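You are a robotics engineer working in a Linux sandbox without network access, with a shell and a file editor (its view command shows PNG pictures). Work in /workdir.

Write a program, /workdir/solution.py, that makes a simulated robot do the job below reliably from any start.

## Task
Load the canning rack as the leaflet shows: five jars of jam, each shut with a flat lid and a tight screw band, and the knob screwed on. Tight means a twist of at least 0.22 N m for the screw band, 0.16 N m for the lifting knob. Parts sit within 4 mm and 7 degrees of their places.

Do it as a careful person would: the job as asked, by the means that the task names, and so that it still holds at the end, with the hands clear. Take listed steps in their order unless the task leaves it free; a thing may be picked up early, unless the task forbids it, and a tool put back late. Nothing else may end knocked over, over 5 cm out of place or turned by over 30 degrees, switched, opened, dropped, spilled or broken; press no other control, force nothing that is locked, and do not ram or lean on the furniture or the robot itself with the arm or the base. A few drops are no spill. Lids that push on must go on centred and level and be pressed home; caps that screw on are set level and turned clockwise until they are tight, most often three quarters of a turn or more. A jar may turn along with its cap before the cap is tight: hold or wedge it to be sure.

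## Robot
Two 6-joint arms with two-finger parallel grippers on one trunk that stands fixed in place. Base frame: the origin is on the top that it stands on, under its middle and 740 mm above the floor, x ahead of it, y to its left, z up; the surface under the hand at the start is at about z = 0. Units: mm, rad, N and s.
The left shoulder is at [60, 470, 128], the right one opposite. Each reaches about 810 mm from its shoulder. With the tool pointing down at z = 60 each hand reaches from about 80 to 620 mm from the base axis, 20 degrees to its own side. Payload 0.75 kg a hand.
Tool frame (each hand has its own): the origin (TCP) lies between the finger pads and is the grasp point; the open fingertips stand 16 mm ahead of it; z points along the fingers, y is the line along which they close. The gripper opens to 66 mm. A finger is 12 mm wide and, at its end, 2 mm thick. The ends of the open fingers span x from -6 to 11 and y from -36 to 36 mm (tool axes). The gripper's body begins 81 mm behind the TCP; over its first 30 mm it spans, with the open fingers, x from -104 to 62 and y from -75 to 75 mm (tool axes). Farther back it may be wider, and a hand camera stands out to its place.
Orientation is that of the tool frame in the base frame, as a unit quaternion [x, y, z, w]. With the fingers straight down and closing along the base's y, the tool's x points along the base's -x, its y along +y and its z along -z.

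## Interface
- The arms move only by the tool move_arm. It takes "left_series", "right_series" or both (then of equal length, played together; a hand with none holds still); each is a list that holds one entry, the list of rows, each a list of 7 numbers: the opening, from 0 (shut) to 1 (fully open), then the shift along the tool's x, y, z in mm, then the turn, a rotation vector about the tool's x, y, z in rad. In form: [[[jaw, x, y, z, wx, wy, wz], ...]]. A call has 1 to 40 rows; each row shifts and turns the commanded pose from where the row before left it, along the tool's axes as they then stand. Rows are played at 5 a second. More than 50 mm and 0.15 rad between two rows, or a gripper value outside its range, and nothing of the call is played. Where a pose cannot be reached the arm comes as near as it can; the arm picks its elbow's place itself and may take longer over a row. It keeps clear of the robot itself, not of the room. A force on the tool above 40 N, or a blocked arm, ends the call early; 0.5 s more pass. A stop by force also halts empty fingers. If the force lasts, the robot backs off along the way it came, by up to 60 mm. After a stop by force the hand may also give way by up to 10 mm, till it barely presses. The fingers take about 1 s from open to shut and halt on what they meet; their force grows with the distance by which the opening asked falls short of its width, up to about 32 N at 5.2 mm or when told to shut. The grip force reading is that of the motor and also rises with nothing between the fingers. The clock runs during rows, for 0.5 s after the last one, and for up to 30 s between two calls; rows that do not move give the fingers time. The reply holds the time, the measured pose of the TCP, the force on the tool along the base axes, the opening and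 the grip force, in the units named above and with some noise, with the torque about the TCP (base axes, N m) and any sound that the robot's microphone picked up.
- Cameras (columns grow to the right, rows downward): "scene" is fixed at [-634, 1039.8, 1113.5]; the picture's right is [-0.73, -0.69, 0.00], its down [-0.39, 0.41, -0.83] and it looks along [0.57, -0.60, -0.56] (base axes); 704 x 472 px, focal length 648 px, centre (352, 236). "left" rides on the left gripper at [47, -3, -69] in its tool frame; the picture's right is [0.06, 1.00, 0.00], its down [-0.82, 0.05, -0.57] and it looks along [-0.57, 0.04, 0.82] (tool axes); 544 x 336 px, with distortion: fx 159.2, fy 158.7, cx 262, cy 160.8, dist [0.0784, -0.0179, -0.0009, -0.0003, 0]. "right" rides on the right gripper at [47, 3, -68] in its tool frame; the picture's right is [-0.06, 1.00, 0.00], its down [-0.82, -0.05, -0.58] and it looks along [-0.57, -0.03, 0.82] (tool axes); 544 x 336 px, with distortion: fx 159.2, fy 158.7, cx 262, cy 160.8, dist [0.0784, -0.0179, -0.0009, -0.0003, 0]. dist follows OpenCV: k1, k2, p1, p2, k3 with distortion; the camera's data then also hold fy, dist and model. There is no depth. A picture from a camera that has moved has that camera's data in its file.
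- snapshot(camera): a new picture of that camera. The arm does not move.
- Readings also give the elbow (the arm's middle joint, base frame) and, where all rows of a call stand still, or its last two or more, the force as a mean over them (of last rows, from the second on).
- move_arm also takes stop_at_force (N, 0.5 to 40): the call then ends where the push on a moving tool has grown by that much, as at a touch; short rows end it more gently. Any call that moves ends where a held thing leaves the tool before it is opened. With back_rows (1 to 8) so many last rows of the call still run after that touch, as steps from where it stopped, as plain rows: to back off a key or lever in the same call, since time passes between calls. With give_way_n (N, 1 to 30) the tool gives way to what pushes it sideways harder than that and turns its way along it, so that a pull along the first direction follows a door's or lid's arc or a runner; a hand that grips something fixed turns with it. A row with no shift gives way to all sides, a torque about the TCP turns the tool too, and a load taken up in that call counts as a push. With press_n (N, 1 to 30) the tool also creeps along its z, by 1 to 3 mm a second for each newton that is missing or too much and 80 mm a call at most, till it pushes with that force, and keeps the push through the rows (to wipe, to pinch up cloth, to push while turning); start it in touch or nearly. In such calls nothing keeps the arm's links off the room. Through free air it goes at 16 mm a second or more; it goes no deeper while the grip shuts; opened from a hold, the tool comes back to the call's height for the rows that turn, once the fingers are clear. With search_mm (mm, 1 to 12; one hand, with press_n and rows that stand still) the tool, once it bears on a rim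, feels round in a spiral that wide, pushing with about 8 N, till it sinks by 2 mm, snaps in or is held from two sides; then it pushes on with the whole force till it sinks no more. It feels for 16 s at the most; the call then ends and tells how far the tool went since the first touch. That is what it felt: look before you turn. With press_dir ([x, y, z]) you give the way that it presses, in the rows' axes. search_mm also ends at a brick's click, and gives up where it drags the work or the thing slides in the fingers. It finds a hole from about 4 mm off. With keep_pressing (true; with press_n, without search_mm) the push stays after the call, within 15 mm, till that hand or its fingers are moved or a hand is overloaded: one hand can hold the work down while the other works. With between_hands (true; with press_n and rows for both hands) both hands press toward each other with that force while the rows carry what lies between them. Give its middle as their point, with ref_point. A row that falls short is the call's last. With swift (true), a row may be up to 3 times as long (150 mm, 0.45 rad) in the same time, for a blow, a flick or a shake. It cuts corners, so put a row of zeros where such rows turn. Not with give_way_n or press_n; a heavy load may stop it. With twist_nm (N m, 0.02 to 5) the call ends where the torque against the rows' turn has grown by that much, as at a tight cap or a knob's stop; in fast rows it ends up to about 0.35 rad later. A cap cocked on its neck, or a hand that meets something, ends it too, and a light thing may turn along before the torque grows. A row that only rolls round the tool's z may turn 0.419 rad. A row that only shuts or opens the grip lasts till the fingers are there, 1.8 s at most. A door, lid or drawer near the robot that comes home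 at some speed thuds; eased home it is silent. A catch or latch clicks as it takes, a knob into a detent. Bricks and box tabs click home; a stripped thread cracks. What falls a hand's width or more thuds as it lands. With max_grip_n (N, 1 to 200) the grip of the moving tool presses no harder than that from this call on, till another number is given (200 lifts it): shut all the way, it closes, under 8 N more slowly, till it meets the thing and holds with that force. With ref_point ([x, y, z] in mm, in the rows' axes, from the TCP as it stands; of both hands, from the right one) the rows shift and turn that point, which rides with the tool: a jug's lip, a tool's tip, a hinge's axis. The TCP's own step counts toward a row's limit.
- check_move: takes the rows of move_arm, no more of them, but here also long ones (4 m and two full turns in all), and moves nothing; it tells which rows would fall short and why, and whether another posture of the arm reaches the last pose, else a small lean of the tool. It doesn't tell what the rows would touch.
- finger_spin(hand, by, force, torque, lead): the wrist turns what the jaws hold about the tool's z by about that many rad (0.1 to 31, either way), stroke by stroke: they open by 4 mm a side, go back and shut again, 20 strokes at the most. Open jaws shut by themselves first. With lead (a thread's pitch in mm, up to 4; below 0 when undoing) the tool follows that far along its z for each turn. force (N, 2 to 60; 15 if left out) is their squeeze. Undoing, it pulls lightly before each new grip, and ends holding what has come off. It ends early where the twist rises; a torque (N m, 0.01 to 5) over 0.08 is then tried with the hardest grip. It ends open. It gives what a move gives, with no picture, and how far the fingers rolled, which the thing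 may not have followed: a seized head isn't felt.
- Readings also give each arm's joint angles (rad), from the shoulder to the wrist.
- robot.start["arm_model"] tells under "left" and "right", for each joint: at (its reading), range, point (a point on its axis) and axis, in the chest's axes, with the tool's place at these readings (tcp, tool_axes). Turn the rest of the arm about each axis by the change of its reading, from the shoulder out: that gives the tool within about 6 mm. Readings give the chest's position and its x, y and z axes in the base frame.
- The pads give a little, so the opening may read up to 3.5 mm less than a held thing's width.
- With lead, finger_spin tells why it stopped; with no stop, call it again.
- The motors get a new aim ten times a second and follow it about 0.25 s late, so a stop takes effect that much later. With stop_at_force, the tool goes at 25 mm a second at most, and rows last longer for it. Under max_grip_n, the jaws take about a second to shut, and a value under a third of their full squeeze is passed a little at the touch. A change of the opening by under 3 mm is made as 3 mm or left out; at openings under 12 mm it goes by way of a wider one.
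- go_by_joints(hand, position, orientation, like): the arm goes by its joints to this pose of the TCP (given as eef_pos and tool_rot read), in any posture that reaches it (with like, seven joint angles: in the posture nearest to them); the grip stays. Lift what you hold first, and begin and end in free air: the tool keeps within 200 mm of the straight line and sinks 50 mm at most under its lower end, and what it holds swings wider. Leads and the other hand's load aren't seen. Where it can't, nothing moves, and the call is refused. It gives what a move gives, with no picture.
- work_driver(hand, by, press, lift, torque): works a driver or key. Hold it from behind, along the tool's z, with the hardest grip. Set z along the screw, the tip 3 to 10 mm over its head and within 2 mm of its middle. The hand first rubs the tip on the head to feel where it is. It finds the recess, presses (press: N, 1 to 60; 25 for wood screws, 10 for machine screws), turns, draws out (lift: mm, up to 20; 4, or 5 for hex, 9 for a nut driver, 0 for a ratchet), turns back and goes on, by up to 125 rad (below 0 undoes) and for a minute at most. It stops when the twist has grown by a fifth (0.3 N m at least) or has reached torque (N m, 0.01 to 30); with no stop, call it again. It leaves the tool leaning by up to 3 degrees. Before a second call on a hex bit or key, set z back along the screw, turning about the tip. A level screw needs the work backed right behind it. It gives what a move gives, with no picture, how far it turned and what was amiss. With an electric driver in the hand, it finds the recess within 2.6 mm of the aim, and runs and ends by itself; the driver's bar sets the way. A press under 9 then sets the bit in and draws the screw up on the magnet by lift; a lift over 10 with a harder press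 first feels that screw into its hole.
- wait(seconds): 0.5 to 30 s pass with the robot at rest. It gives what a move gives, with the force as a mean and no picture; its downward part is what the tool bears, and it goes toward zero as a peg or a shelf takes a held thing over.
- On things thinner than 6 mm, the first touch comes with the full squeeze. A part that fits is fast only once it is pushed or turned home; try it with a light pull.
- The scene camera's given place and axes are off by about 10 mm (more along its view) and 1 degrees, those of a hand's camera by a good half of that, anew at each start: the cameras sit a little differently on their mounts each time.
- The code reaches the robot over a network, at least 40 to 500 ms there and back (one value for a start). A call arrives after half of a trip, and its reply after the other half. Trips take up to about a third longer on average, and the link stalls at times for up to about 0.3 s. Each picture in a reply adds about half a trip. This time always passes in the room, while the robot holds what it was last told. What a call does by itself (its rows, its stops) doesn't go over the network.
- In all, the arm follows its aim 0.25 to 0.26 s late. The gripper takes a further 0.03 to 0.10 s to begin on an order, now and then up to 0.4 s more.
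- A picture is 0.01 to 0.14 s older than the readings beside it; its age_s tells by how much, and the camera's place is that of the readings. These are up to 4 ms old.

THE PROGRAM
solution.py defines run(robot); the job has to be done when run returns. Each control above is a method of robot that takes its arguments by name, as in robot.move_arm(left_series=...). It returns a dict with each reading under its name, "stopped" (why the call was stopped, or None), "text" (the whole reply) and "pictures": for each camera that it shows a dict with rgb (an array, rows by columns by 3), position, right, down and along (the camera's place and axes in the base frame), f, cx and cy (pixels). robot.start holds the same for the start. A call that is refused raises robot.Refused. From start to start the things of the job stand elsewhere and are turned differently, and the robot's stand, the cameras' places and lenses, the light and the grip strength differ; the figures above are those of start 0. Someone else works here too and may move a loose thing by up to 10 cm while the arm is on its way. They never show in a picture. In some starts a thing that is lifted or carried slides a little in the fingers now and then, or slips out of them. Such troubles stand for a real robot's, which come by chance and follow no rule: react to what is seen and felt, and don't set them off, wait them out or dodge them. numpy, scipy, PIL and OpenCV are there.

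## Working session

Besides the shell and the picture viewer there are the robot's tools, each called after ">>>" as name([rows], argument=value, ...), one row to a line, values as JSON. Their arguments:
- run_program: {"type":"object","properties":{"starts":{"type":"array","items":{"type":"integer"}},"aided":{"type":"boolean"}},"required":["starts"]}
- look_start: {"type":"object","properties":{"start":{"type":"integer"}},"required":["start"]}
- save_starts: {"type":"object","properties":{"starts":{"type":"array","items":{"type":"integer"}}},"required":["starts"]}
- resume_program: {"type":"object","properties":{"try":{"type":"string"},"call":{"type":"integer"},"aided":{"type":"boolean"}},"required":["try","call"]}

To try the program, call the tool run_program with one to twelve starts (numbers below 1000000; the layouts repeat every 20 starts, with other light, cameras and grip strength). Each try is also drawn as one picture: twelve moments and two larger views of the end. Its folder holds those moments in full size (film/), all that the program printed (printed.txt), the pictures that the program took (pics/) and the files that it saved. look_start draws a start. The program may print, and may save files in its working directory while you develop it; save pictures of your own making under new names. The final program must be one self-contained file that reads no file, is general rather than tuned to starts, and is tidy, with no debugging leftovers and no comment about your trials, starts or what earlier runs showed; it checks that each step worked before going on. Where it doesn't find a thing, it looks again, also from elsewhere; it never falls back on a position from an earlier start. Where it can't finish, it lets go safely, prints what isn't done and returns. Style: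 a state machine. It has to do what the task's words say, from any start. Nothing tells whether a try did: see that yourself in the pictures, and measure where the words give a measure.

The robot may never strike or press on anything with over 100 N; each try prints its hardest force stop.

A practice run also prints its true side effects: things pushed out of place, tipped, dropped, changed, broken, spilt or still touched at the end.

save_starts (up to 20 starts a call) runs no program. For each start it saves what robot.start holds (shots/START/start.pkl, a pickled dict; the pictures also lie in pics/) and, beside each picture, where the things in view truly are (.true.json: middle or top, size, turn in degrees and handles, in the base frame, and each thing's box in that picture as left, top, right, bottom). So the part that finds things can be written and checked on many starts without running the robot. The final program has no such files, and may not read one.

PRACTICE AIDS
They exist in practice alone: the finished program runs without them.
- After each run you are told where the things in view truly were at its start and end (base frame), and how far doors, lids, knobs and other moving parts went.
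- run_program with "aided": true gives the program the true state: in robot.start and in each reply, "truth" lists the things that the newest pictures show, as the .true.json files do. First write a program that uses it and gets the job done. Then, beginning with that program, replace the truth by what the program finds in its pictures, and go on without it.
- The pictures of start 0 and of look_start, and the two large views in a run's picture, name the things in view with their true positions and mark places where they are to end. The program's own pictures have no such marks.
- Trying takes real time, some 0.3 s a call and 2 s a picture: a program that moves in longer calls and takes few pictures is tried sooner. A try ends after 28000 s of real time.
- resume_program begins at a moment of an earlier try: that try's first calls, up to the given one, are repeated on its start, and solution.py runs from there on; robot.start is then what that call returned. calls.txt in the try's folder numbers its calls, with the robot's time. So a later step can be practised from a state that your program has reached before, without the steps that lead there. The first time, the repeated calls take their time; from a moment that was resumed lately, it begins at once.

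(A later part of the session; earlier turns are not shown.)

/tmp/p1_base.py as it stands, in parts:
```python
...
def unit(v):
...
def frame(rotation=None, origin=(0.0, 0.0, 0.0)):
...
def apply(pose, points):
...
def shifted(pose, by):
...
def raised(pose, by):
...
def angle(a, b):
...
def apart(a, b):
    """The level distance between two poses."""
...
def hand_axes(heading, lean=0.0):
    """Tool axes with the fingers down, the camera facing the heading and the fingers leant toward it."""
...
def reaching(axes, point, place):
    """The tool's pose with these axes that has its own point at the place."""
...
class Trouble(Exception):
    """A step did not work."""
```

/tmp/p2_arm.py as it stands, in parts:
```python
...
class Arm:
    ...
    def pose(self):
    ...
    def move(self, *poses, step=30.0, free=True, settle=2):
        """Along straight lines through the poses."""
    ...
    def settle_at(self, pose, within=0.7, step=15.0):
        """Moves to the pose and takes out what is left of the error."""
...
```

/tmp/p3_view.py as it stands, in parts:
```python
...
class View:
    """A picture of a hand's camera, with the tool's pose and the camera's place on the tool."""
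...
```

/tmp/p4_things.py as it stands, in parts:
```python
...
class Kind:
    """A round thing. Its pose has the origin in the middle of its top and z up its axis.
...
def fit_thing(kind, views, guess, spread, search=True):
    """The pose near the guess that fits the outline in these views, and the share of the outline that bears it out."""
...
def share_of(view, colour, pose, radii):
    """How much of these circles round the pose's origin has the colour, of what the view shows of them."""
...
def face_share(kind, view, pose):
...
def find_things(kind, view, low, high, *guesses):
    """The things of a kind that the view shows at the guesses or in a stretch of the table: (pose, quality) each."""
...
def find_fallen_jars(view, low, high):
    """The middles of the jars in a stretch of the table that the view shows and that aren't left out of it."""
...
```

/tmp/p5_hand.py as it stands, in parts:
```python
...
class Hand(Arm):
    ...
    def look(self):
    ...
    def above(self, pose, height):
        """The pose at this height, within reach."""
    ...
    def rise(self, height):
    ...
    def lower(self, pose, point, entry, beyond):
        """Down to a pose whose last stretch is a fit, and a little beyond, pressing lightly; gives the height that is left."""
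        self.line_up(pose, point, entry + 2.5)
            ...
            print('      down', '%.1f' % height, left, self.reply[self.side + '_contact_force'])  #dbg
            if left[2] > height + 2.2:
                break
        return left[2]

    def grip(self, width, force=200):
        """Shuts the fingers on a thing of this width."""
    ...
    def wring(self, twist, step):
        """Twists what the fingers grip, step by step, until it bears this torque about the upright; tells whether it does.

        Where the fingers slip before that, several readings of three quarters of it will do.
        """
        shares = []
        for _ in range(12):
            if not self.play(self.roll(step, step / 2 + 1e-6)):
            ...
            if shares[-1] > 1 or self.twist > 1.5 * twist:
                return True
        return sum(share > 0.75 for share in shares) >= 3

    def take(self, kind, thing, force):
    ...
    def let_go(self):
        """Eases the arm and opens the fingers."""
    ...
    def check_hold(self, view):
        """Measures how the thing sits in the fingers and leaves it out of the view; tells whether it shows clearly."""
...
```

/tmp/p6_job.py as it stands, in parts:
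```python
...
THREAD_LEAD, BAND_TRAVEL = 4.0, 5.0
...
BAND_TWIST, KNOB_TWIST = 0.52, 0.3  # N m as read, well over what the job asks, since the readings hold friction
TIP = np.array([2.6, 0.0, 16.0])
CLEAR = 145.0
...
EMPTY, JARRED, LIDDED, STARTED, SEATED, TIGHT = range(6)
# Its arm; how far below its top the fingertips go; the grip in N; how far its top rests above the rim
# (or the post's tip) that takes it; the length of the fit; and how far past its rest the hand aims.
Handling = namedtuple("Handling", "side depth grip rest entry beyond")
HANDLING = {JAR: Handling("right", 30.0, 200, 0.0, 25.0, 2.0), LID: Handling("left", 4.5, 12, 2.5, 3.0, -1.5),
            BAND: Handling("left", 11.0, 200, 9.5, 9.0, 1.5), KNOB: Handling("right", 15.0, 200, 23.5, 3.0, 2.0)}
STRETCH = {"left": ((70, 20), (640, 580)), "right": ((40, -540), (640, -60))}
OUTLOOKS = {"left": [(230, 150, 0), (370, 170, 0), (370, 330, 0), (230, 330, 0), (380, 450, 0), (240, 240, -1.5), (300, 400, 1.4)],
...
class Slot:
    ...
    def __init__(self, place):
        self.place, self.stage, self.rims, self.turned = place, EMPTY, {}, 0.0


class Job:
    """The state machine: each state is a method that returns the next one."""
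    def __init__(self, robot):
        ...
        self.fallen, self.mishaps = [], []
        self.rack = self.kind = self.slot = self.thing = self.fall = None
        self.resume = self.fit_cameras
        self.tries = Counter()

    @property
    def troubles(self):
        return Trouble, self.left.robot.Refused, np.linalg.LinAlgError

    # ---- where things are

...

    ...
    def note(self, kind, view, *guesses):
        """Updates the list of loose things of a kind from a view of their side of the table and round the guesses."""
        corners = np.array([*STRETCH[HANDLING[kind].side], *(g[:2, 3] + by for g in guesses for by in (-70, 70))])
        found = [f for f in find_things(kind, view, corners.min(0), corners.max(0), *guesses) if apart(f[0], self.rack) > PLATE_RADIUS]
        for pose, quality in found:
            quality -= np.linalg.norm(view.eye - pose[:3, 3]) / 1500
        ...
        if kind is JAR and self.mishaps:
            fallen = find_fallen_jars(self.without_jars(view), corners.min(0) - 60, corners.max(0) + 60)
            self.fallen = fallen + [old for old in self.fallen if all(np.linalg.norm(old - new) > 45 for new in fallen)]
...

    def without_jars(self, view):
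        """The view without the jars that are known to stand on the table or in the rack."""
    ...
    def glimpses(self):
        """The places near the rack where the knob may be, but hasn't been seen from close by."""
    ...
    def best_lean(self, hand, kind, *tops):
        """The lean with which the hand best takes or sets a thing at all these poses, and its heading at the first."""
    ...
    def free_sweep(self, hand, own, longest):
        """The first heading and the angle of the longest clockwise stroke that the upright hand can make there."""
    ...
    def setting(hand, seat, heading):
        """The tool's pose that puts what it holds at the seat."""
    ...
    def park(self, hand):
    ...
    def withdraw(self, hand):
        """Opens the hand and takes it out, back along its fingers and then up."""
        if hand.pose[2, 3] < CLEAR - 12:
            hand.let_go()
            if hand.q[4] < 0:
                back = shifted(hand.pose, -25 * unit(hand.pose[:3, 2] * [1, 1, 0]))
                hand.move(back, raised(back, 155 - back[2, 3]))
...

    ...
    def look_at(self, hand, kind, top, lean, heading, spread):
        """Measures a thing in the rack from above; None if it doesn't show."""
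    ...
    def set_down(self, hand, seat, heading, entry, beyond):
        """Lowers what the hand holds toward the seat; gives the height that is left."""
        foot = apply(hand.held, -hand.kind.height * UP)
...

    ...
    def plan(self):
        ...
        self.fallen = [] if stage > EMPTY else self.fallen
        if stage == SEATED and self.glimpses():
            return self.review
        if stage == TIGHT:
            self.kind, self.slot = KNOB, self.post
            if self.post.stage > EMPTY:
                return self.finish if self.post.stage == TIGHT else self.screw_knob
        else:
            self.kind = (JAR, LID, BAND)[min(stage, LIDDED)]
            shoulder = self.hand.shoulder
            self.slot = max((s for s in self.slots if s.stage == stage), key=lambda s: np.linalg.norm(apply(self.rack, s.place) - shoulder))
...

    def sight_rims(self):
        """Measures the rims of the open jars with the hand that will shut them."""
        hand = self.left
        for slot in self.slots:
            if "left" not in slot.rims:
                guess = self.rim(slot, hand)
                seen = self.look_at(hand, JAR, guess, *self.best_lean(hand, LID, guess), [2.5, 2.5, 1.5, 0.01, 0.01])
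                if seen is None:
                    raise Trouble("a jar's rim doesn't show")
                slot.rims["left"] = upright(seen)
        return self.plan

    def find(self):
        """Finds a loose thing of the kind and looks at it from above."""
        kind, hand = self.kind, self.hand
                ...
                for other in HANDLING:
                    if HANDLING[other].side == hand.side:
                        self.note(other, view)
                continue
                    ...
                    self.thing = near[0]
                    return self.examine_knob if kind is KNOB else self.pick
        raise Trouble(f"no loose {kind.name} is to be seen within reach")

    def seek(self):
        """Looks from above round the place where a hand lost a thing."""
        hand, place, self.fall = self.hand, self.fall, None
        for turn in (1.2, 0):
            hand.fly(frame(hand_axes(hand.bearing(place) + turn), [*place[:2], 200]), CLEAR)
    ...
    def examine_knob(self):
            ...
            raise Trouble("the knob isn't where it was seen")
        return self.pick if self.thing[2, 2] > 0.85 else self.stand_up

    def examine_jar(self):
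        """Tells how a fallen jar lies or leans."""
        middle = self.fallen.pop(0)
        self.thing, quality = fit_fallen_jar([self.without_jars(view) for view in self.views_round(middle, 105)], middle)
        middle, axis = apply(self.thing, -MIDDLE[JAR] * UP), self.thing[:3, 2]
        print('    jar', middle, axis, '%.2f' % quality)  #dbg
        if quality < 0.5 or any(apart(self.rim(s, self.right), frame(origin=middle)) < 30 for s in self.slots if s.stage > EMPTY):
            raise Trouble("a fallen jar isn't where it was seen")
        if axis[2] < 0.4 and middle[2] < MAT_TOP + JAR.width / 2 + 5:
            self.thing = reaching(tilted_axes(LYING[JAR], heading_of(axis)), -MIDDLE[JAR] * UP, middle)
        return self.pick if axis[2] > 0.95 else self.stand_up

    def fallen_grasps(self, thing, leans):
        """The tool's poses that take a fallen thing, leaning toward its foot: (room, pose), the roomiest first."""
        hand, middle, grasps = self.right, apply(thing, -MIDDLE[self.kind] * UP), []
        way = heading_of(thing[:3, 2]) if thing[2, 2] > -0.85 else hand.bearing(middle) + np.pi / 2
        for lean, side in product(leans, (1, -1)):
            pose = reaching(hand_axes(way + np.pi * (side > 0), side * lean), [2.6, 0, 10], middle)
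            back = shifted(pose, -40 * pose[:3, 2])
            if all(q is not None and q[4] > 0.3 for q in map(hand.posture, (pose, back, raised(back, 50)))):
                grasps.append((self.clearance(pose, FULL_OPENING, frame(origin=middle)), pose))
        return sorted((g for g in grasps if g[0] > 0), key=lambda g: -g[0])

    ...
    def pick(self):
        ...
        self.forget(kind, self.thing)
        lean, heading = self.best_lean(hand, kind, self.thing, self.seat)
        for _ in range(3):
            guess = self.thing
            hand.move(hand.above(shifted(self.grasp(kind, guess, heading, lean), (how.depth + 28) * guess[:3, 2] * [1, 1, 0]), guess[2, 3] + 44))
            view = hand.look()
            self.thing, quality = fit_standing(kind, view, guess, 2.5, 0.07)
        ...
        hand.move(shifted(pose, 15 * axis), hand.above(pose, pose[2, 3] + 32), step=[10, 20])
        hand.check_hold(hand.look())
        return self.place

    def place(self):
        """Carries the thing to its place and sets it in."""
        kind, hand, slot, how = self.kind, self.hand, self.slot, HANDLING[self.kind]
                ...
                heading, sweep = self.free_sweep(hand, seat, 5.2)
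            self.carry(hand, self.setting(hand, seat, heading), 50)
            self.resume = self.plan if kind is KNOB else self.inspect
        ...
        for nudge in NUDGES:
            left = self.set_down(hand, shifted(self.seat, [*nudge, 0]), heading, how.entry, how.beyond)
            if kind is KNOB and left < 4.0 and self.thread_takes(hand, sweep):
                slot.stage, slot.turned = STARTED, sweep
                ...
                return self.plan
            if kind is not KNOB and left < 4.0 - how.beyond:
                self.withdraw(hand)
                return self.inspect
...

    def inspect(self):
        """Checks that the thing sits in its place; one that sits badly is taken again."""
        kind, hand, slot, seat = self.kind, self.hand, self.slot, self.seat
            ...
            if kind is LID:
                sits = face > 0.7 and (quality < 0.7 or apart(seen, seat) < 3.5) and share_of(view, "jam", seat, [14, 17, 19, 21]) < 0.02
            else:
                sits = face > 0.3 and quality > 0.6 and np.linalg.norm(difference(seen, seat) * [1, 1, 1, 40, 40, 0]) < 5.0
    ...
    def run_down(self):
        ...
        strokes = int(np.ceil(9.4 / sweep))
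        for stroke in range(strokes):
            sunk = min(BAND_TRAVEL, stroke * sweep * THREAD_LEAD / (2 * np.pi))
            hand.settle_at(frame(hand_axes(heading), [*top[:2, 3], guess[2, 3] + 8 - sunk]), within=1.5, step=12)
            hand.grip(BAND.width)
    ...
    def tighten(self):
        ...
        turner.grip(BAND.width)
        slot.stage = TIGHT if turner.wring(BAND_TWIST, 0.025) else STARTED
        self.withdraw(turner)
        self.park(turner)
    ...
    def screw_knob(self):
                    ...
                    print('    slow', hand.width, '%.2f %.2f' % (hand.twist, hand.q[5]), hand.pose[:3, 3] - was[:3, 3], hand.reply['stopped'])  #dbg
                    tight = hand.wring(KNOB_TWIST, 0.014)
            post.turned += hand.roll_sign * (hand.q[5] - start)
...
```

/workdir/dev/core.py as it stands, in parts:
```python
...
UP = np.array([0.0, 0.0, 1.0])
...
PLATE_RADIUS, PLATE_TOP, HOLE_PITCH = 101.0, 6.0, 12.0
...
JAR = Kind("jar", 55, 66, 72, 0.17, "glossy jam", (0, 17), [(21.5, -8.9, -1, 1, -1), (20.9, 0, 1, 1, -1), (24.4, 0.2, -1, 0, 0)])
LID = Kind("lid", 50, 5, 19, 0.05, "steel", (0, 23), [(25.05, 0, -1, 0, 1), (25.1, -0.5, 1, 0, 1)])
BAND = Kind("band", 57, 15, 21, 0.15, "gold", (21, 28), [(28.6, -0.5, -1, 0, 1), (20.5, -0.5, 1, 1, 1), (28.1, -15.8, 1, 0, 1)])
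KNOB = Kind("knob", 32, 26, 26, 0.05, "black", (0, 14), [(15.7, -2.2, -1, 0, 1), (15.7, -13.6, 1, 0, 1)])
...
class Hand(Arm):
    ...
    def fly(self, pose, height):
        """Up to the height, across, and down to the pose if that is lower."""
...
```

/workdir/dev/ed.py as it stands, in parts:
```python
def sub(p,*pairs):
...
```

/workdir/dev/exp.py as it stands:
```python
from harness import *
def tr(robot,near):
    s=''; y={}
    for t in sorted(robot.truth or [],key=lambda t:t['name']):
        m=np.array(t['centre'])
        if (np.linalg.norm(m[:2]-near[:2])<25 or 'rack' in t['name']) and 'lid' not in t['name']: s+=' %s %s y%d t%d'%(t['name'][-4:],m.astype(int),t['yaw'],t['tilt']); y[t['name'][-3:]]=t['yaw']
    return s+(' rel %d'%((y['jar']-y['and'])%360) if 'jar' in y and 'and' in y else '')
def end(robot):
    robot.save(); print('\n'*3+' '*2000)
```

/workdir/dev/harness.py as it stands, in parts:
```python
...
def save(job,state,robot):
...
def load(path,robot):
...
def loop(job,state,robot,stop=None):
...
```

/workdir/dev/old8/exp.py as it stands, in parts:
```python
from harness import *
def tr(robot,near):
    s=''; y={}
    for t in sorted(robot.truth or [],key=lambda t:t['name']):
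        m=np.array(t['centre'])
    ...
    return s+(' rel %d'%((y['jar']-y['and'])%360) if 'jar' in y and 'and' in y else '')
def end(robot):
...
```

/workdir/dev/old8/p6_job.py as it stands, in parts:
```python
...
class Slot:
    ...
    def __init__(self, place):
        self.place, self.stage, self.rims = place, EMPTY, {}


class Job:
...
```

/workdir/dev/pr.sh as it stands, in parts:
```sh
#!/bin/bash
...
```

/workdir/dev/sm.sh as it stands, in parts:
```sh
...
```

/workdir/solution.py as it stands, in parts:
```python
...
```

View /workdir/v/a.png

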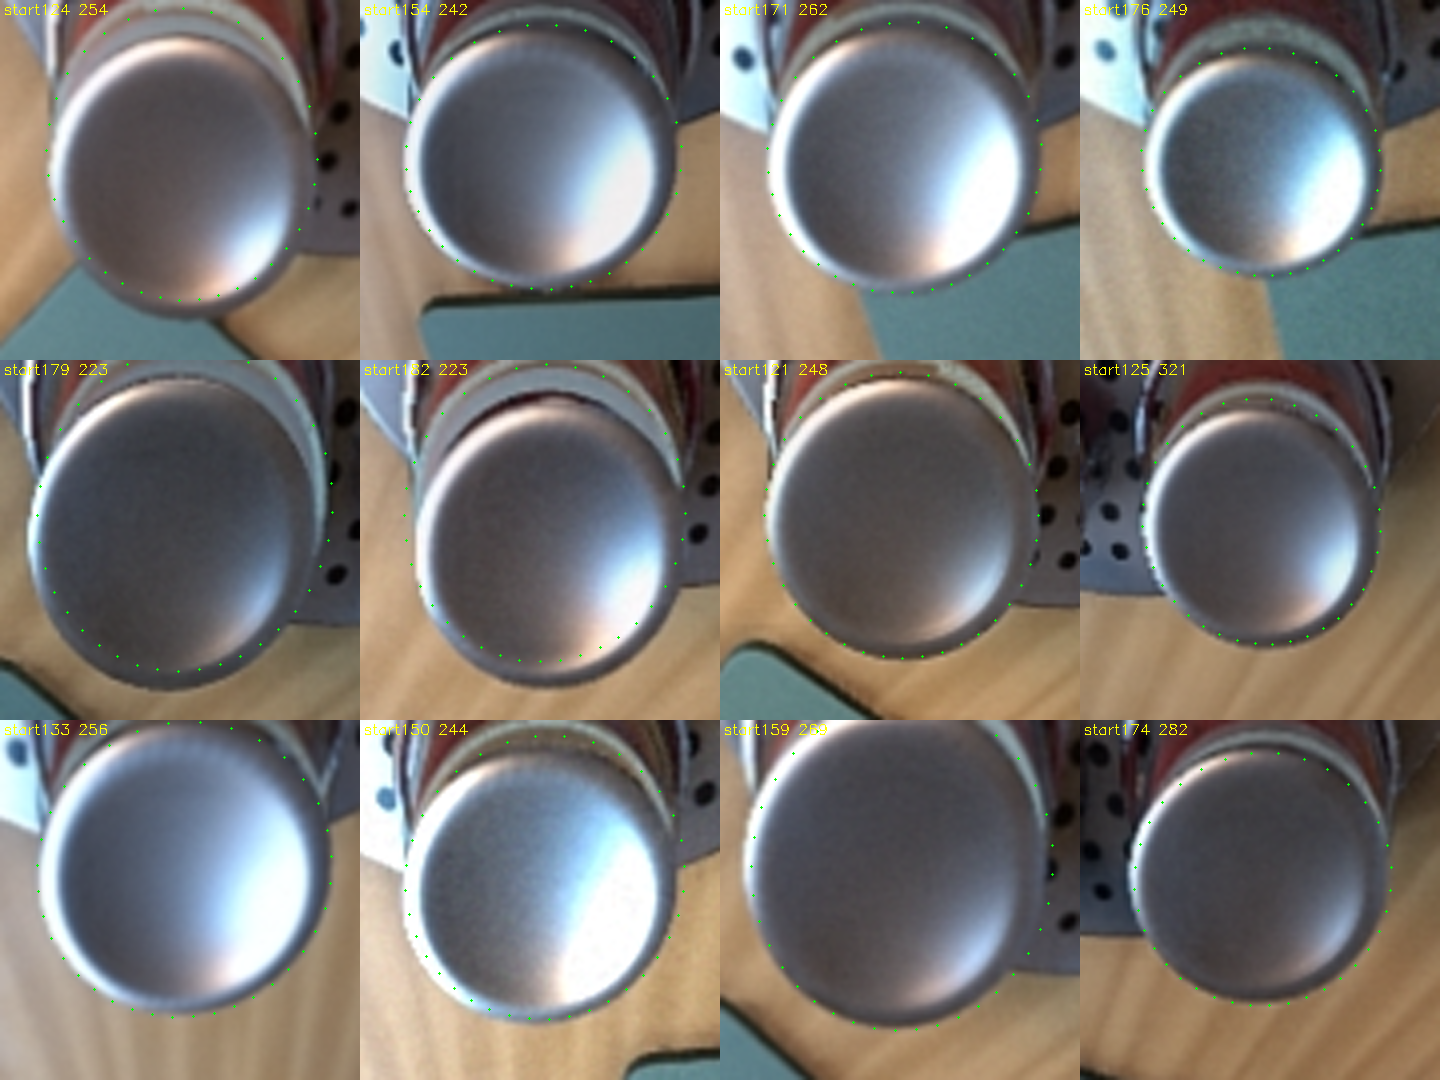

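```bash
cd /workdir/dev; cat > lidtest.py <<'E'
from harness import *
D=pickle.load(open('lids.pkl','rb'))
FAR=Kind("lid", 50, 5, 19, 0.05, "steel", (0, 23), [(25.05, 0, -1, 0, 1)])
R=[]
for d,n,pic,tool,mount,w,cast,seat in D:
    v=View(pic,tool,mount,w,cast); way=unit((seat[:3,3]-v.eye)*[1,1,0]); side=np.cross(UP,way); row=[]
    for sp in ([2.5,2.5,0.3,0.005,0.005],[4,4,0.3,0.005,0.005]):
        seen,q=fit_thing(FAR,[v],seat,sp); e=seen[:3,3]-seat[:3,3]
        row+= [e@way,e@side,e[2],q]
    R.append(row+[share_of(v,"jam",seat,[14,17,19,21]),face_share(LID,v,seat),angle(seat[:3,3]-v.eye,-UP)])
R=np.array(R); np.save('lidR.npy',R)
print(np.percentile(R,[1,5,25,50,75,95],axis=0))
for r,x in zip(R,D):
    if np.hypot(r[0],r[1])>2.2 or r[3]<0.45: print(x[0],x[1],r)
E
python3 lidtest.py
```

```text
[[-5.31 -3.56 -0.28  0.19 -4.29 -3.89 -0.25  0.31  0.    0.49  0.25]
 [-2.08 -2.9  -0.19  0.37 -2.24 -3.12 -0.18  0.35  0.    0.93  0.27]
 [-0.77 -0.62  0.01  0.5  -0.79 -0.65  0.    0.49  0.    0.98  0.35]
 [-0.26 -0.14  0.13  0.67 -0.28 -0.13  0.14  0.67  0.    0.99  0.42]
 [ 0.33  0.33  0.24  0.84  0.46  0.36  0.24  0.84  0.    1.    0.46]
 [ 2.89  2.27  0.35  0.96  4.13  2.39  0.33  0.96  0.    1.    0.53]]
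024_start121 293 [-0.15 -0.71 -0.07  0.2  -2.02 -1.57 -0.25  0.37  0.    0.96  0.26]
024_start121 317 [-0.04  2.32  0.32  0.46 -0.03  2.33  0.33  0.46  0.    0.99  0.26]
024_start122 298 [3.7  2.11 0.12 0.43 4.13 2.25 0.07 0.38 0.   0.98 0.32]
024_start123 296 [ 1.54  1.29  0.    0.44  1.61  1.28 -0.01  0.44  0.    0.93  0.42]
024_start124 254 [5.03 0.54 0.33 0.71 5.07 0.56 0.29 0.71 0.   0.99 0.44]
024_start124 318 [ 0.02 -1.96 -0.02  0.42 -0.06 -1.97 -0.02  0.44  0.    0.97  0.29]
024_start124 340 [-0.51  3.77  0.24  0.56 -0.53  3.78  0.26  0.56  0.    1.    0.3 ]
024_start125 388 [ 0.62 -0.55 -0.13  0.44  0.51 -0.85 -0.15  0.36  0.    0.97  0.41]
024_start129 285 [-1.09 -2.66 -0.21  0.42 -1.56 -2.36 -0.18  0.44  0.    0.95  0.31]
024_start129 327 [-2.06 -3.22 -0.18  0.56 -2.06 -3.22 -0.17  0.56  0.    0.96  0.39]
024_start133 240 [9.37 0.79 0.2  0.89 9.42 0.79 0.15 0.89 0.06 0.92 0.42]
026_start140 295 [-1.94 -2.97 -0.1   0.43  7.85  1.63 -0.13  0.38  0.    0.9   0.26]
026_start140 339 [-1.12 -0.93 -0.06  0.37 -1.17 -0.97 -0.04  0.35  0.    0.95  0.38]
026_start147 280 [4.51 0.38 0.1  0.4  4.6  0.42 0.08 0.4  0.   0.99 0.35]
026_start147 302 [1.46 1.78 0.05 0.44 1.44 1.79 0.06 0.44 0.   1.   0.4 ]
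026_start152 285 [-0.84 -2.99 -0.26  0.36 -0.97 -3.36 -0.17  0.4   0.    0.98  0.3 ]
026_start153 294 [-3.37  0.65 -0.01  0.61 -3.39  0.65  0.01  0.61  0.    0.97  0.29]
026_start153 338 [ 0.04 -1.61 -0.03  0.37  0.02 -1.75 -0.04  0.37  0.    0.97  0.37]
026_start157 292 [-0.26 -3.16 -0.11  0.43 -0.55 -3.01 -0.14  0.43  0.    0.91  0.31]
026_start157 314 [-0.48  2.41  0.09  0.43 -0.92  2.41  0.    0.39  0.    1.    0.37]
026_start157 334 [-2.08 -1.69 -0.13  0.49 -2.11 -1.74 -0.08  0.51  0.    0.98  0.33]
026_start159 316 [-3.34 -1.79 -0.29  0.42 -3.39 -1.74 -0.25  0.42  0.    0.99  0.31]
026_start159 341 [-1.31  0.54  0.26  0.41 -2.28  1.33  0.21  0.36  0.    1.    0.23]
026_start162 291 [-2.26 -0.81 -0.19  0.17 -2.98 -1.44 -0.18  0.41  0.    0.96  0.35]
026_start162 336 [-2.07 -0.43 -0.06  0.45 -2.06 -0.45 -0.04  0.45  0.    0.99  0.27]
029_start168 455 [-2.34 -3.74 -0.28  0.46 -2.62 -3.61 -0.24  0.39  0.    0.96  0.3 ]
029_start169 349 [-1.82 -2.98 -0.11  0.57 -1.86 -3.03 -0.04  0.57  0.    0.94  0.32]
029_start171 310 [3.86 1.82 0.18 0.36 3.99 1.87 0.15 0.38 0.   0.99 0.37]
029_start172 346 [ 2.81 -7.31  0.2   0.42  2.76 -7.38  0.18  0.44  0.    1.    0.46]
029_start172 371 [2.36 0.02 0.26 0.56 2.38 0.02 0.25 0.58 0.   1.   0.45]
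029_start174 306 [1.72 0.26 0.13 0.44 1.77 0.26 0.12 0.44 0.   0.99 0.4 ]
029_start175 276 [-2.28 -2.02 -0.25  0.5   0.92 -0.29 -0.21  0.63  0.    0.98  0.28]
029_start179 223 [ 4.09 -2.25  0.45  0.8   4.17 -2.29  0.37  0.8   0.    1.    0.44]
029_start180 263 [ 2.91 -3.18 -0.12  0.37  3.11 -3.15 -0.14  0.35  0.    0.99  0.35]
029_start180 281 [0.14 2.76 0.13 0.29 0.14 2.77 0.14 0.31 0.   1.   0.42]
029_start180 302 [-1.15 -3.46  0.11  0.6  -1.17 -3.55  0.16  0.6   0.    0.98  0.41]
029_start182 223 [6.68 1.42 0.36 0.87 6.71 1.42 0.34 0.87 0.   0.99 0.45]
029_start182 244 [-6.82  4.27 -0.05  0.17 13.38  7.87  0.14  0.31  0.26  0.72  0.43]
029_start182 275 [-1.5   7.41 -0.15  0.6  -1.89  7.8  -0.09  0.58  0.58  0.5   0.48]
029_start182 314 [-4.67  7.13  0.12  0.31  3.95 17.84 -0.1   0.53  0.52  0.48  0.48]
029_start182 352 [12.15  6.74  0.11  0.38 12.49  6.74  0.    0.49  0.1   0.96  0.5 ]
029_start182 396 [-6.49  8.79  0.19  0.38 -7.95 10.63 -0.04  0.53  0.39  0.32  0.67]
```

```bash
cd /workdir/dev; cat ed.py; dev=1; grep -vE "stops so far|hardest press|torque grew" ../runs/029_start179/printed.txt | awk '/\[320\] place/{f=1} /\[358\]/{f=0} f' | grep -E "held|down" | cut -c1-130 | head -24
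```

```text
def sub(p,*pairs):
    p='/workdir/dev/'+p; s=open(p).read()
    for a,b in pairs:
        assert s.count(a)==1,(p,a,s.count(a))
        s=s.replace(a,b)
    open(p,'w').write(s)
    held [-1.2  0.   5.4] [-0.31 -0.01 -0.95] 0.90 was [-1.2 -0.1  5.3] [-0.31 -0.01 -0.95] 55.7
      down 5.5 [-0.5  -0.88  9.14] [0.4, -0.7, 6.4]
    held [-0.8  0.   5.1] [-0.27 -0.01 -0.96] 0.81 was [-1.2 -0.1  5.3] [-0.31 -0.01 -0.95] 55.4
      down 5.5 [-0.16 -1.27  9.1 ] [-1.5, 2.7, 6.3]
    held [-1.   0.1  5.3] [-0.26 -0.01 -0.97] 0.93 was [-1.2 -0.1  5.3] [-0.31 -0.01 -0.95] 55.4
      down 5.5 [-0.37 -1.16  9.16] [-3.8, 16.0, 1.3]
    held [-0.9  0.   5.2] [-0.26 -0.01 -0.97] 0.90 was [-1.2 -0.1  5.3] [-0.31 -0.01 -0.95] 55.4
      down 5.5 [ 1.38 -1.02  8.84] [-2.1, 6.0, 2.3]
    held [-0.9  0.1  5.2] [-0.26 -0.01 -0.97] 0.96 was [-1.2 -0.1  5.3] [-0.31 -0.01 -0.95] 55.4
      down 5.5 [-0.03 -1.52  4.95] [-3.9, 18.7, -3.0]
      down 2.0 [ 0.08 -0.76  3.79] [1.1, -6.7, 5.7]
      down -1.5 [ 0.25 -1.51  3.17] [-1.1, -2.8, 4.6]
    held [-0.6  0.   5. ] [-0.21 -0.01 -0.98] 0.89 was [-0.9  0.1  5.2] [-0.26 -0.01 -0.97] 55.4
      down 5.5 [-0.41 -0.75  7.98] [-0.3, 1.8, 6.0]
    held [-0.8  0.   5. ] [-0.26 -0.01 -0.96] 0.88 was [-0.9  0.1  5.2] [-0.26 -0.01 -0.97] 55.4
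```

```bash
cd /workdir/dev; cat > e1.py <<'E'
from ed import sub
sub('p5_hand.py',
('''pressing lightly; gives the height that is left."""''','''pressing lightly; gives how far the point is off."""'''),
('''            if left[2] > height + 2.2:
                break
        return left[2]
''','''            if not 2 - beyond < left[2] < height + 2.2:
                break
        return left
'''),
('''until it bears this torque about the upright; tells whether it does.

        Where the fingers slip before that, several readings of three quarters of it will do.
        """
        shares = []
''','''up to this torque about the upright; gives the share that it bore.

        Where the fingers slip before that, the third highest reading counts.
        """
        shares = [0.0] * 3
'''),
('''                return True
        return sum(share > 0.75 for share in shares) >= 3
''','''                return 1.0
        return sorted(shares)[-3]
'''))
sub('p6_job.py',
('''# (or the post's tip) that takes it; the length of the fit; and how far past its rest the hand aims.
Handling = namedtuple("Handling", "side depth grip rest entry beyond")
HANDLING = {JAR: Handling("right", 30.0, 200, 0.0, 25.0, 2.0), LID: Handling("left", 4.5, 12, 2.5, 3.0, -1.5),
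            BAND: Handling("left", 11.0, 200, 9.5, 9.0, 1.5), KNOB: Handling("right", 15.0, 200, 23.5, 3.0, 2.0)}
''','''# (or the post's tip) that takes it. Counted from that rest: the height for a last look, the height from
# which it goes straight down, and how far past its rest the hand aims.
Handling = namedtuple("Handling", "side depth grip rest hover entry beyond")
HANDLING = {JAR: Handling("right", 30.0, 200, 0.0, 50.0, 25.0, 2.0), LID: Handling("left", 4.5, 12, 2.5, 30.0, 9.0, -2.2),
            BAND: Handling("left", 11.0, 200, 9.5, 32.0, 9.0, 1.5), KNOB: Handling("right", 15.0, 200, 23.5, 50.0, 3.0, 2.0)}
'''),
('''        self.place, self.stage, self.rims, self.turned = place, EMPTY, {}, 0.0
''','''        self.place, self.stage, self.rims = place, EMPTY, {}
        self.squeezes, self.turned, self.borne = 0, 0.0, 0.0
'''),
('''        self.rack = self.kind = self.slot = self.thing = self.fall = None
        self.resume = self.fit_cameras
''','''        self.rack = self.kind = self.slot = self.thing = self.fall = None
        self.hand, self.resume = self.right, self.fit_cameras
'''),
('''    @property
    def hand(self):
        return self.hands[HANDLING[self.kind].side]

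''',''),
('''from a view of their side of the table and round the guesses."""
        corners = np.array([*STRETCH[HANDLING[kind].side], *(g[:2, 3] + by for g in guesses for by in (-70, 70))])
        found = [f for f in find_things(kind, view, corners.min(0), corners.max(0), *guesses) if apart(f[0], self.rack) > PLATE_RADIUS]
''','''from a view of the hand's side of the table and round the guesses."""
        corners = np.array([*STRETCH[self.hand.side], *(g[:2, 3] + by for g in guesses for by in (-70, 70))])
        margin = np.array([0, 60 * bool(self.mishaps)])  # what was dropped may have rolled
        low, high = corners.min(0) - margin, corners.max(0) + margin
        found = [f for f in find_things(kind, view, low, high, *guesses) if apart(f[0], self.rack) > PLATE_RADIUS]
'''),
('''find_fallen_jars(self.without_jars(view), corners.min(0) - 60, corners.max(0) + 60)''','''find_fallen_jars(self.without_jars(view), low - [60, 0], high + [60, 0])'''),
('''toward the seat; gives the height that is left."""''','''toward the seat; gives how far it is off."""'''),
('''        if stage == SEATED and self.glimpses():
            return self.review
        if stage == TIGHT:
            self.kind, self.slot = KNOB, self.post
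            if self.post.stage > EMPTY:
                return self.finish if self.post.stage == TIGHT else self.screw_knob
        else:
            self.kind = (JAR, LID, BAND)[min(stage, LIDDED)]
''','''        self.kind = KNOB if stage == TIGHT else (JAR, LID, BAND)[min(stage, LIDDED)]
        self.hand = self.hands[HANDLING[self.kind].side]
        if stage == SEATED and self.glimpses():
            return self.review
        if stage == TIGHT:
            self.slot = self.post
            if self.post.stage > EMPTY:
                return self.finish if self.post.stage == TIGHT else self.screw_knob
        else:
'''),
('''that will shut them."""
        hand = self.left
        for slot in self.slots:
            if "left" not in slot.rims:
''','''that will shut them. A jar whose rim doesn't show is checked anew."""
        hand = self.left
        for slot in self.slots:
            if "left" not in slot.rims:
'''),
('''                if seen is None:
                    raise Trouble("a jar's rim doesn't show")
''','''                if seen is None:
                    self.park(hand)
                    self.hand, self.kind, self.slot, slot.stage = self.right, JAR, slot, EMPTY
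                    return self.inspect
'''),
('''                    if HANDLING[other].side == hand.side:
''','''                    if other is kind or HANDLING[other].side == hand.side:
'''),
('''                    return self.examine_knob if kind is KNOB else self.pick
        raise Trouble(f"no loose {kind.name} is to be seen within reach")
''','''                    return self.examine_knob if kind is KNOB else self.pick
        if hand is self.right:
            raise Trouble(f"no loose {kind.name} is to be seen within reach")
        self.park(hand)
        self.hand = self.right
        return self.find
'''),
('''"""Finds a loose thing of the kind and looks at it from above."""''','''"""Finds a loose thing of the kind and looks at it from above. What the left hand doesn't find, the right one looks for."""'''),
('''        lean, heading = self.best_lean(hand, kind, self.thing, self.seat)
        for _ in range(3):
            guess = self.thing
''','''        for _ in range(3):
            guess = self.thing
            lean, heading = self.best_lean(hand, kind, guess, self.seat)
'''),
('''self.setting(hand, seat, heading), 50)''','''self.setting(hand, seat, heading), how.hover)'''),
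('''            left = self.set_down(hand, shifted(self.seat, [*nudge, 0]), heading, how.entry, how.beyond)
''','''            *aside, left = self.set_down(hand, shifted(self.seat, [*nudge, 0]), heading, how.entry, how.beyond) + [*nudge, 0]
'''),
('''            if kind is not KNOB and left < 4.0 - how.beyond:
''','''            if kind is not KNOB and left < 4.0 - how.beyond and (kind is not LID or np.hypot(*aside) < 1.8):
'''),
('''            hand.check_hold(hand.look())
        raise Trouble(f"the {kind.name} doesn't go into its place")
''','''            hand.check_hold(hand.look())
        if kind is BAND:
            self.resume = self.centre_lid
        raise Trouble(f"the {kind.name} doesn't go into its place")
'''),
('''one that sits badly is taken again."""''','''one that sits badly is centred or taken again."""'''),
('''                sits = face > 0.7 and (quality < 0.7 or apart(seen, seat) < 3.5) and share_of(view, "jam", seat, [14, 17, 19, 21]) < 0.02
''','''                off = apart(seen, shifted(seat, 1.4 * unit((view.eye - seat[:3, 3]) * [1, 1, 0])))  # the thread makes it seem nearer
                sits = face > 0.7 and (quality < 0.5 or off < 3 + 2 * slot.squeezes) and share_of(view, "jam", seat, [14, 17, 19, 21]) < 0.02
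                if not sits and face > 0.85 and quality > 0.5 and off < 12:
                    return self.centre_lid
'''),
('''                return self.pick
        return self.plan

''','''                return self.pick
        if kind is LID:
            slot.rims.pop("left", None)  # the jar has to show open before another lid comes
        return self.plan

    def centre_lid(self):
        """Squeezes a lid that lies off the middle of its jar in line with the neck, from two sides."""
        hand, rim = self.right, self.rim(self.slot, self.right)
        self.resume = self.inspect
        self.slot.squeezes += 1
        self.park(self.left)
        heading, sweep = self.free_sweep(hand, rim, 1.6)
        lid = self.look_at(hand, LID, raised(rim, 4), 0, heading, [4, 4, 0.5, 0.03, 0.03])
        middle = rim[:2, 3] if lid is None else (rim[:2, 3] + lid[:2, 3]) / 2
        for turn in (0, sweep):
            hand.settle_at(reaching(hand_axes(heading - turn), TIP, [*middle, rim[2, 3] - 3.5]), within=1.5, step=10)
            hand.grip(LID.width, HANDLING[LID].grip)
            print('    squeeze', hand.width, apply(hand.pose, TIP) - rim[:3, 3])  #dbg
            hand.let_go()
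        self.withdraw(hand)
        self.park(hand)
        return self.inspect

'''),
('''        for stroke in range(strokes):
            sunk = min(BAND_TRAVEL, stroke * sweep * THREAD_LEAD / (2 * np.pi))
''','''        for stroke in range(strokes):
            sunk = min(BAND_TRAVEL, THREAD_LEAD * slot.turned / (2 * np.pi))
'''),
('''            hand.let_go()
            if not turned:
''','''            slot.turned += sweep
            hand.let_go()
            if not turned:
'''),
('''        slot.stage = TIGHT if turner.wring(BAND_TWIST, 0.025) else STARTED
''','''        before, slot.borne = slot.borne, turner.wring(BAND_TWIST, 0.025)
        slot.stage = TIGHT if slot.borne > 0.75 or min(slot.borne, before) > 0.6 else SEATED if slot.borne > 0.45 else STARTED
'''),
('''tight = hand.wring(KNOB_TWIST, 0.014)''','''tight = hand.wring(KNOB_TWIST, 0.014) > 0.75'''))
E
python3 e1.py && python3 build.py && cat drop.py; cat build.py
```

```text
"""dev only: run in which things are let go mid-carry, to practise the recovery"""
import sys,os; sys.path.insert(0,'/workdir/dev')
from exp import *
WHICH=(JAR,); STOP=('sight_rims',)
def run(robot):
    robot=Recorder(robot); job=Job(robot)
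    rng=np.random.default_rng(int(os.getcwd().split('start')[-1])); done=set(); follow=Arm.follow
    def leaky(self,track,free=True,settle=2):
        key=(job.kind and job.kind.name,id(job.slot))
        if robot.tag=='place' and self.kind in WHICH and key not in done and len(track)>=6 and apart(self.pose,job.rack)>110:
            done.add(key); k=int(rng.integers(2,int(.85*len(track))+1)); play=Arm.play
            def p(s,rows,**o):
                Arm.play=play
                rows=[list(r) for r in rows[:-2]]; rows[-1][0]=1.0; rows+=[[1.0,0,0,0,0,0,0]]*2
                play(s,rows); play(s,[[1.0,0,0,0,0,0,0]]*2); return False
            name=self.kind.name; Arm.play=p
            try: follow(self,track[:k],free,settle)
            except Trouble: pass
            at=self.pose[:3,3]; self.rise(170); self.look(); near=[t for t in robot.truth if name in t['name'] and 'board' not in t['name']]
            print('DROP',name,k,len(track),at,[(t['centre'],t['tilt']) for t in near])
            raise Trouble('dropped')
        return follow(self,track,free,settle)
    Arm.follow=leaky
    loop(job,job.fit_cameras,robot,stop=lambda j,s:s.__name__ in STOP); print(' '*2600+'.')
import glob,sys
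def core(): return ''.join(open(f).read() for f in sorted(glob.glob('/workdir/dev/p[0-9]_*.py')))
if __name__=='__main__':
    open('/workdir/dev/core.py','w').write(core())
    if len(sys.argv)>1 and sys.argv[1]=='final':
        head=open('/workdir/dev/head.txt').read()
        open('/workdir/solution.py','w').write(head+''.join(l for l in core().splitlines(True) if not l.rstrip().endswith('#dbg')))
```

```bash
cd /workdir/dev; python3 - <<'E'
from ed import sub
sub('p6_job.py',('quality > 0.5 and off < 12:','quality > 0.5 and 3 < off < 12:'))
E
python3 build.py; cat > res.py <<'E'
import sys,os; sys.path.insert(0,'/workdir/dev')
from exp import *
CK='/workdir/runs/029_start182/ck/199.pkl'
def run(robot):
    robot=Recorder(robot); job,name=load(CK,robot)
    for s in job.slots+[job.post]: s.squeezes,s.borne=0,0.0
    offs=[(0,-5),(7,3),(-6,6),(3,9),None]; real=Job.set_down; done=set()
    def set_down(self,hand,seat,heading,entry,beyond):
        if hand.kind is LID and robot.tag=='place' and id(self.slot) not in done:
            done.add(id(self.slot)); o=offs.pop(0)
            if o is None:
                seat=frame(origin=[315,-130,12]); hand.fly(hand.above(self.setting(hand,seat,heading),CLEAR),CLEAR); hand.move(hand.above(hand.pose,70)); hand.let_go(); hand.rise(CLEAR); self.fall=hand.pose[:3,3]
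                raise Trouble('dropped')
            real(self,hand,shifted(seat,[*o,2]),heading,entry,beyond); return np.array([0,0,2.])
        return real(self,hand,seat,heading,entry,beyond)
    Job.set_down=set_down
    loop(job,getattr(job,name),robot,stop=lambda j,s:s.__name__=='run_down'); print(' '*2600+'.')
E
cp res.py ../solution.py; sed -n '197,201p' ../runs/029_start182/calls.txt | cut -c1-100
```

```text
197 356.2 s move_arm
198 357.6 s move_arm
199 357.9 s snapshot
200 359.1 s move_arm
201 363.6 s move_arm
```

>>> resume_program(try="029_start182", call=199, aided=true)

```text
start 182: the program ran to its end; ended at 358 s after 0 calls; force stops 0; side effects: none; picture: runs/030_start182/film.png
truly, at the start (base frame, mm): canning rack middle [361.0, -67.0, 50.0], turned -87.0 degrees; canning jar middle [254.0, -260.0, 41.0], turned 153.0 degrees; flat lid middle [301.0, 101.0, 19.0], turned 93.0 degrees; canning jar middle [367.0, -250.0, 41.0], turned 95.0 degrees; flat lid middle [385.0, 105.0, 19.0], turned 93.0 degrees; canning jar middle [484.0, -291.0, 41.0], turned 39.0 degrees; flat lid middle [469.0, 109.0, 19.0], turned 93.0 degrees; canning jar middle [290.0, -344.0, 41.0], turned 95.0 degrees; flat lid middle [297.0, 183.0, 19.0], turned 93.0 degrees; canning jar middle [400.0, -388.0, 39.0], turned 57.0 degrees; flat lid middle [381.0, 187.0, 19.0], turned 93.0 degrees; screw band middle [293.0, 265.0, 16.0], turned 93.0 degrees; screw band middle [377.0, 269.0, 16.0], turned 93.0 degrees; screw band middle [493.0, 255.0, 16.0], turned -99.0 degrees; screw band middle [289.0, 347.0, 16.0], turned 93.0 degrees; screw band middle [373.0, 351.0, 16.0], turned 93.0 degrees
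truly, at the end (base frame, mm): canning rack middle [197.0, -34.0, 50.0], turned -113.0 degrees; canning jar middle [243.0, 20.0, 39.0], turned 175.0 degrees; flat lid middle [301.0, 101.0, 19.0], turned 93.0 degrees; flat lid middle [385.0, 105.0, 19.0], turned 93.0 degrees; canning jar middle [130.0, -50.0, 39.0], turned 86.0 degrees; flat lid middle [469.0, 109.0, 19.0], turned 93.0 degrees; canning jar middle [263.0, -61.0, 39.0], turned -161.0 degrees; flat lid middle [297.0, 183.0, 19.0], turned 93.0 degrees; canning jar middle [191.0, -104.0, 39.0], turned 163.0 degrees; flat lid middle [381.0, 187.0, 19.0], turned 93.0 degrees; screw band middle [293.0, 265.0, 16.0], turned 93.0 degrees; screw band middle [377.0, 269.0, 16.0], turned 93.0 degrees; screw band middle [493.0, 255.0, 16.0], turned -99.0 degrees; screw band middle [289.0, 347.0, 16.0], turned 93.0 degrees; screw band middle [373.0, 351.0, 16.0], turned 93.0 degrees; lifting knob middle [506.0, -380.0, 13.0], turned 170.0 degrees
                                                                                                                                                                                                                                                                                                                                                                                                                                                                                                                                                                                                                                                                                                                                                                                                                                                                                                                                                                                                                                                                                                                                                                                                                                                                                                                                                                                                                                      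                                                                                                                                                                                                                                                                                                                                                                                                                                                                                                                                                                                                                                                                                                                                                                                                                                                                                                                                                                                                                                                                                                                                                            .
```

```bash
cd /workdir; head -20 runs/030_start182/printed.txt | cut -c1-160
```

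```text
[199] find lid 4 t=358
Traceback (most recent call last):
  File "/workdir/dev/harness.py", line 26, in loop
    state=job.step(state)
  File "/workdir/dev/core.py", line 2011, in step
    return state()
  File "/workdir/dev/core.py", line 1579, in find
    kind, hand = self.kind, self.hand
                            ^^^^^^^^^
AttributeError: 'Job' object has no attribute 'hand'. Did you mean: 'hands'?
                                                                                                                                                                
```

```bash
cd /workdir; sed -i "s/    offs=\[/    job.hand=job.left\n    offs=[/" dev/res.py; cp dev/res.py solution.py
```

```text
(no output)
```

>>> resume_program(try="029_start182", call=199, aided=true)

```text
start 182: the program ran to its end; ended at 682 s after 163 calls; force stops 0; side effects: none; picture: runs/031_start182/film.png
truly, at the start (base frame, mm): canning rack middle [361.0, -67.0, 50.0], turned -87.0 degrees; canning jar middle [254.0, -260.0, 41.0], turned 153.0 degrees; flat lid middle [301.0, 101.0, 19.0], turned 93.0 degrees; canning jar middle [367.0, -250.0, 41.0], turned 95.0 degrees; flat lid middle [385.0, 105.0, 19.0], turned 93.0 degrees; canning jar middle [484.0, -291.0, 41.0], turned 39.0 degrees; flat lid middle [469.0, 109.0, 19.0], turned 93.0 degrees; canning jar middle [290.0, -344.0, 41.0], turned 95.0 degrees; flat lid middle [297.0, 183.0, 19.0], turned 93.0 degrees; canning jar middle [400.0, -388.0, 39.0], turned 57.0 degrees; flat lid middle [381.0, 187.0, 19.0], turned 93.0 degrees; screw band middle [293.0, 265.0, 16.0], turned 93.0 degrees; screw band middle [377.0, 269.0, 16.0], turned 93.0 degrees; screw band middle [493.0,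 255.0, 16.0], turned -99.0 degrees; screw band middle [289.0, 347.0, 16.0], turned 93.0 degrees; screw band middle [373.0, 351.0, 16.0], turned 93.0 degrees
truly, at the end (base frame, mm): canning rack middle [197.0, -34.0, 50.0], turned -113.0 degrees; canning jar middle [243.0, 20.0, 39.0], turned 175.0 degrees; flat lid middle [268.0, -57.0, 74.0], turned 86.0 degrees; canning jar middle [161.0, 24.0, 39.0], turned 173.0 degrees; flat lid middle [385.0, 105.0, 19.0], turned 93.0 degrees; canning jar middle [131.0, -50.0, 39.0], turned 86.0 degrees; flat lid middle [469.0, 109.0, 19.0], turned 93.0 degrees; canning jar middle [261.0, -59.0, 39.0], turned -165.0 degrees; flat lid middle [192.0, -107.0, 74.0], turned 68.0 degrees; canning jar middle [192.0, -103.0, 39.0], turned 164.0 degrees; flat lid middle [381.0, 187.0, 19.0], turned 93.0 degrees; screw band middle [293.0, 265.0, 16.0], turned 93.0 degrees; screw band middle [377.0, 269.0, 16.0], turned 93.0 degrees; screw band middle [493.0, 255.0, 16.0], turned -99.0 degrees; screw band middle [289.0, 347.0, 16.0], turned 93.0 degrees; screw band middle [373.0, 351.0, 16.0], turned 93.0 degrees
                                                                                                                                                                                                                                                                                                                                                                                                                                                                                                                                                                                                                                                                                                                                                                                                                                                                                                                                                                                                                                                                                                                                                                                                                                                                          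                                                                                                                                                                                                                                                                                                                                                                                                                                                                                                                                                                                                                                                                                                                                                                                                                                                                                                                                                                                                                                                                                                                                                                                                                                                                                                                        .
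```

```bash
cd /workdir; dev/pr.sh 031_start182 1 110 | grep -v "inch\|held\|near\|guess" | cut -c1-130
```

```text
[199] find lid 4 t=358
[204] pick lid 4 t=368
    at [-0.04  0.35  0.3 ] [-0.01  0.01  0.  ]
[215] place lid 4 t=386
    carry [ 63.  54.  65.  97. 107. 107. 108. 106. 109.] 0.0
    rack 24 [ 0.35 -2.13  1.89 -0.    0.    0.  ]
      down 5.6 [ 0.12 -0.11  6.9 ] [-0.8, 5.1, 0.5]
      down 2.2 [ 0.34 -1.94  5.31] [0.2, -2.5, 3.7]
[225] inspect lid 4 t=407
    placed [ 201.6 -111.8   78.8] [ 0.02 -5.99  2.16 -0.04  0.  ] 0.59 1.00 jam 0.051
[226] centre_lid lid 4 t=407
    look lid [ 199.8 -106.5   76.1] [-1.26 -1.3   0.07 -0.04 -0.05] 0.55 1.00
    rack 54 [-0.47  0.42  0.56  0.   -0.    0.  ]
    look lid [ 198.  -109.1   77. ] [-3.1  -3.99  0.98  0.03  0.04] 0.62 1.00
    squeeze 49.0 [-1.26 -2.52 -4.92]
    squeeze 52.1 [-1.21 -3.13 -2.65]
[243] inspect lid 4 t=452
    placed [ 202.4 -109.8   78.5] [ 0.75 -3.96  1.91 -0.04 -0.  ] 0.74 1.00 jam 0.000
[246] centre_lid lid 4 t=458
    look lid [ 197.8 -108.9   76.1] [-3.26 -3.7   0.13 -0.03  0.03] 0.32 1.00
    rack 53 [-0.4   0.39  0.41  0.   -0.    0.  ]
    look lid [ 198.3 -108.3   76.5] [-2.78 -3.18  0.46  0.03  0.05] 0.55 1.00
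    rack 47 [-0.91  0.73  0.54 -0.    0.    0.  ]
    look lid [ 201.8 -107.7   76.1] [ 0.65 -2.57  0.09  0.05  0.  ] 0.68 1.00
    squeeze 48.8 [ 0.93 -1.92 -3.73]
    squeeze 52.1 [ 0.68 -0.55 -3.58]
[269] inspect lid 4 t=515
    placed [ 202.4 -109.1   78.6] [ 0.73 -3.23  1.98 -0.04 -0.  ] 0.77 1.00 jam 0.000
[272] plan lid 4 t=521
[272] find lid 0 t=521
[275] pick lid 0 t=525
    at [0.09 0.41 0.17] [-0.   -0.01  0.  ]
[283] place lid 0 t=538
    carry [ 63.  95. 106. 106. 106.] 0.0
    rack 34 [-0.02 -1.64  1.19 -0.    0.   -0.  ]
      down 5.6 [ 1.06 -0.32  7.2 ] [-0.2, 0.7, 2.9]
      down 2.2 [0.98 1.05 2.75] [-2.4, 4.1, 0.8]
[293] inspect lid 0 t=558
    placed [281.9 -59.9  76.3] [ 8.46  4.09  0.79  0.   -0.01] 0.50 0.96 jam 0.040
    badly [281.4 -59.7  77.2] [ 8.03  4.3   1.75  0.1  -0.13] 0.87 0.97
[294] pick lid 0 t=558
    at [-1.09  0.01  3.56] [-0.01  0.01  0.  ]
pick: the left fingers shut to 0 mm on a thing of 50 mm
    TROUBLE
[301] recover lid 0 t=573
[305] inspect lid 0 t=579
    placed [272.9 -61.3  76. ] [-0.51  2.75  0.51 -0.01 -0.01] 0.42 0.93 jam 0.122
    badly [282.7 -61.6  78. ] [ 9.32  2.39  2.53  0.06 -0.13] 0.90 0.98
[306] pick lid 0 t=579
    at [ 0.21 -1.94 -1.09] [ 0.   -0.02 -0.01]
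pick: the left fingers shut to 55 mm on a thing of 50 mm
    TROUBLE
[315] recover lid 0 t=598
[319] inspect lid 0 t=604
    placed [278.9 -60.3  77.6] [ 5.45  3.76  2.09  0.   -0.03] 0.51 1.00 jam 0.037
[320] centre_lid lid 0 t=604
    look lid [278.9 -58.6  76.2] [5.73 4.31 0.2  0.02 0.01] 0.49 1.00
    rack 44 [-0.04  0.47  0.31  0.    0.    0.  ]
    look lid [275.7 -59.8  77. ] [2.52 3.16 1.03 0.06 0.01] 0.40 1.00
    rack 45 [-0.48  0.37  0.12  0.    0.    0.  ]
    look lid [279.  -58.7  76.6] [ 5.9   4.22  0.57  0.04 -0.05] 0.78 1.00
centre_lid: the right fingers shut to 55 mm on a thing of 50 mm
    TROUBLE
[333] recover lid 0 t=638
[337] inspect lid 0 t=644
inspect: the left arm stopped on its way: it fell short
    TROUBLE
[338] recover lid 0 t=648
[340] inspect lid 0 t=650
inspect: the left arm stopped on its way: it fell short
    TROUBLE
[341] recover lid 0 t=651
[343] inspect lid 0 t=653
inspect: the left arm stopped on its way: it fell short
    TROUBLE
[344] recover lid 0 t=655
[346] inspect lid 0 t=657
inspect: the left arm stopped on its way: it fell short
    TROUBLE
[347] recover lid 0 t=658
[349] inspect lid 0 t=660
inspect: the left arm stopped on its way: it fell short
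    TROUBLE
```

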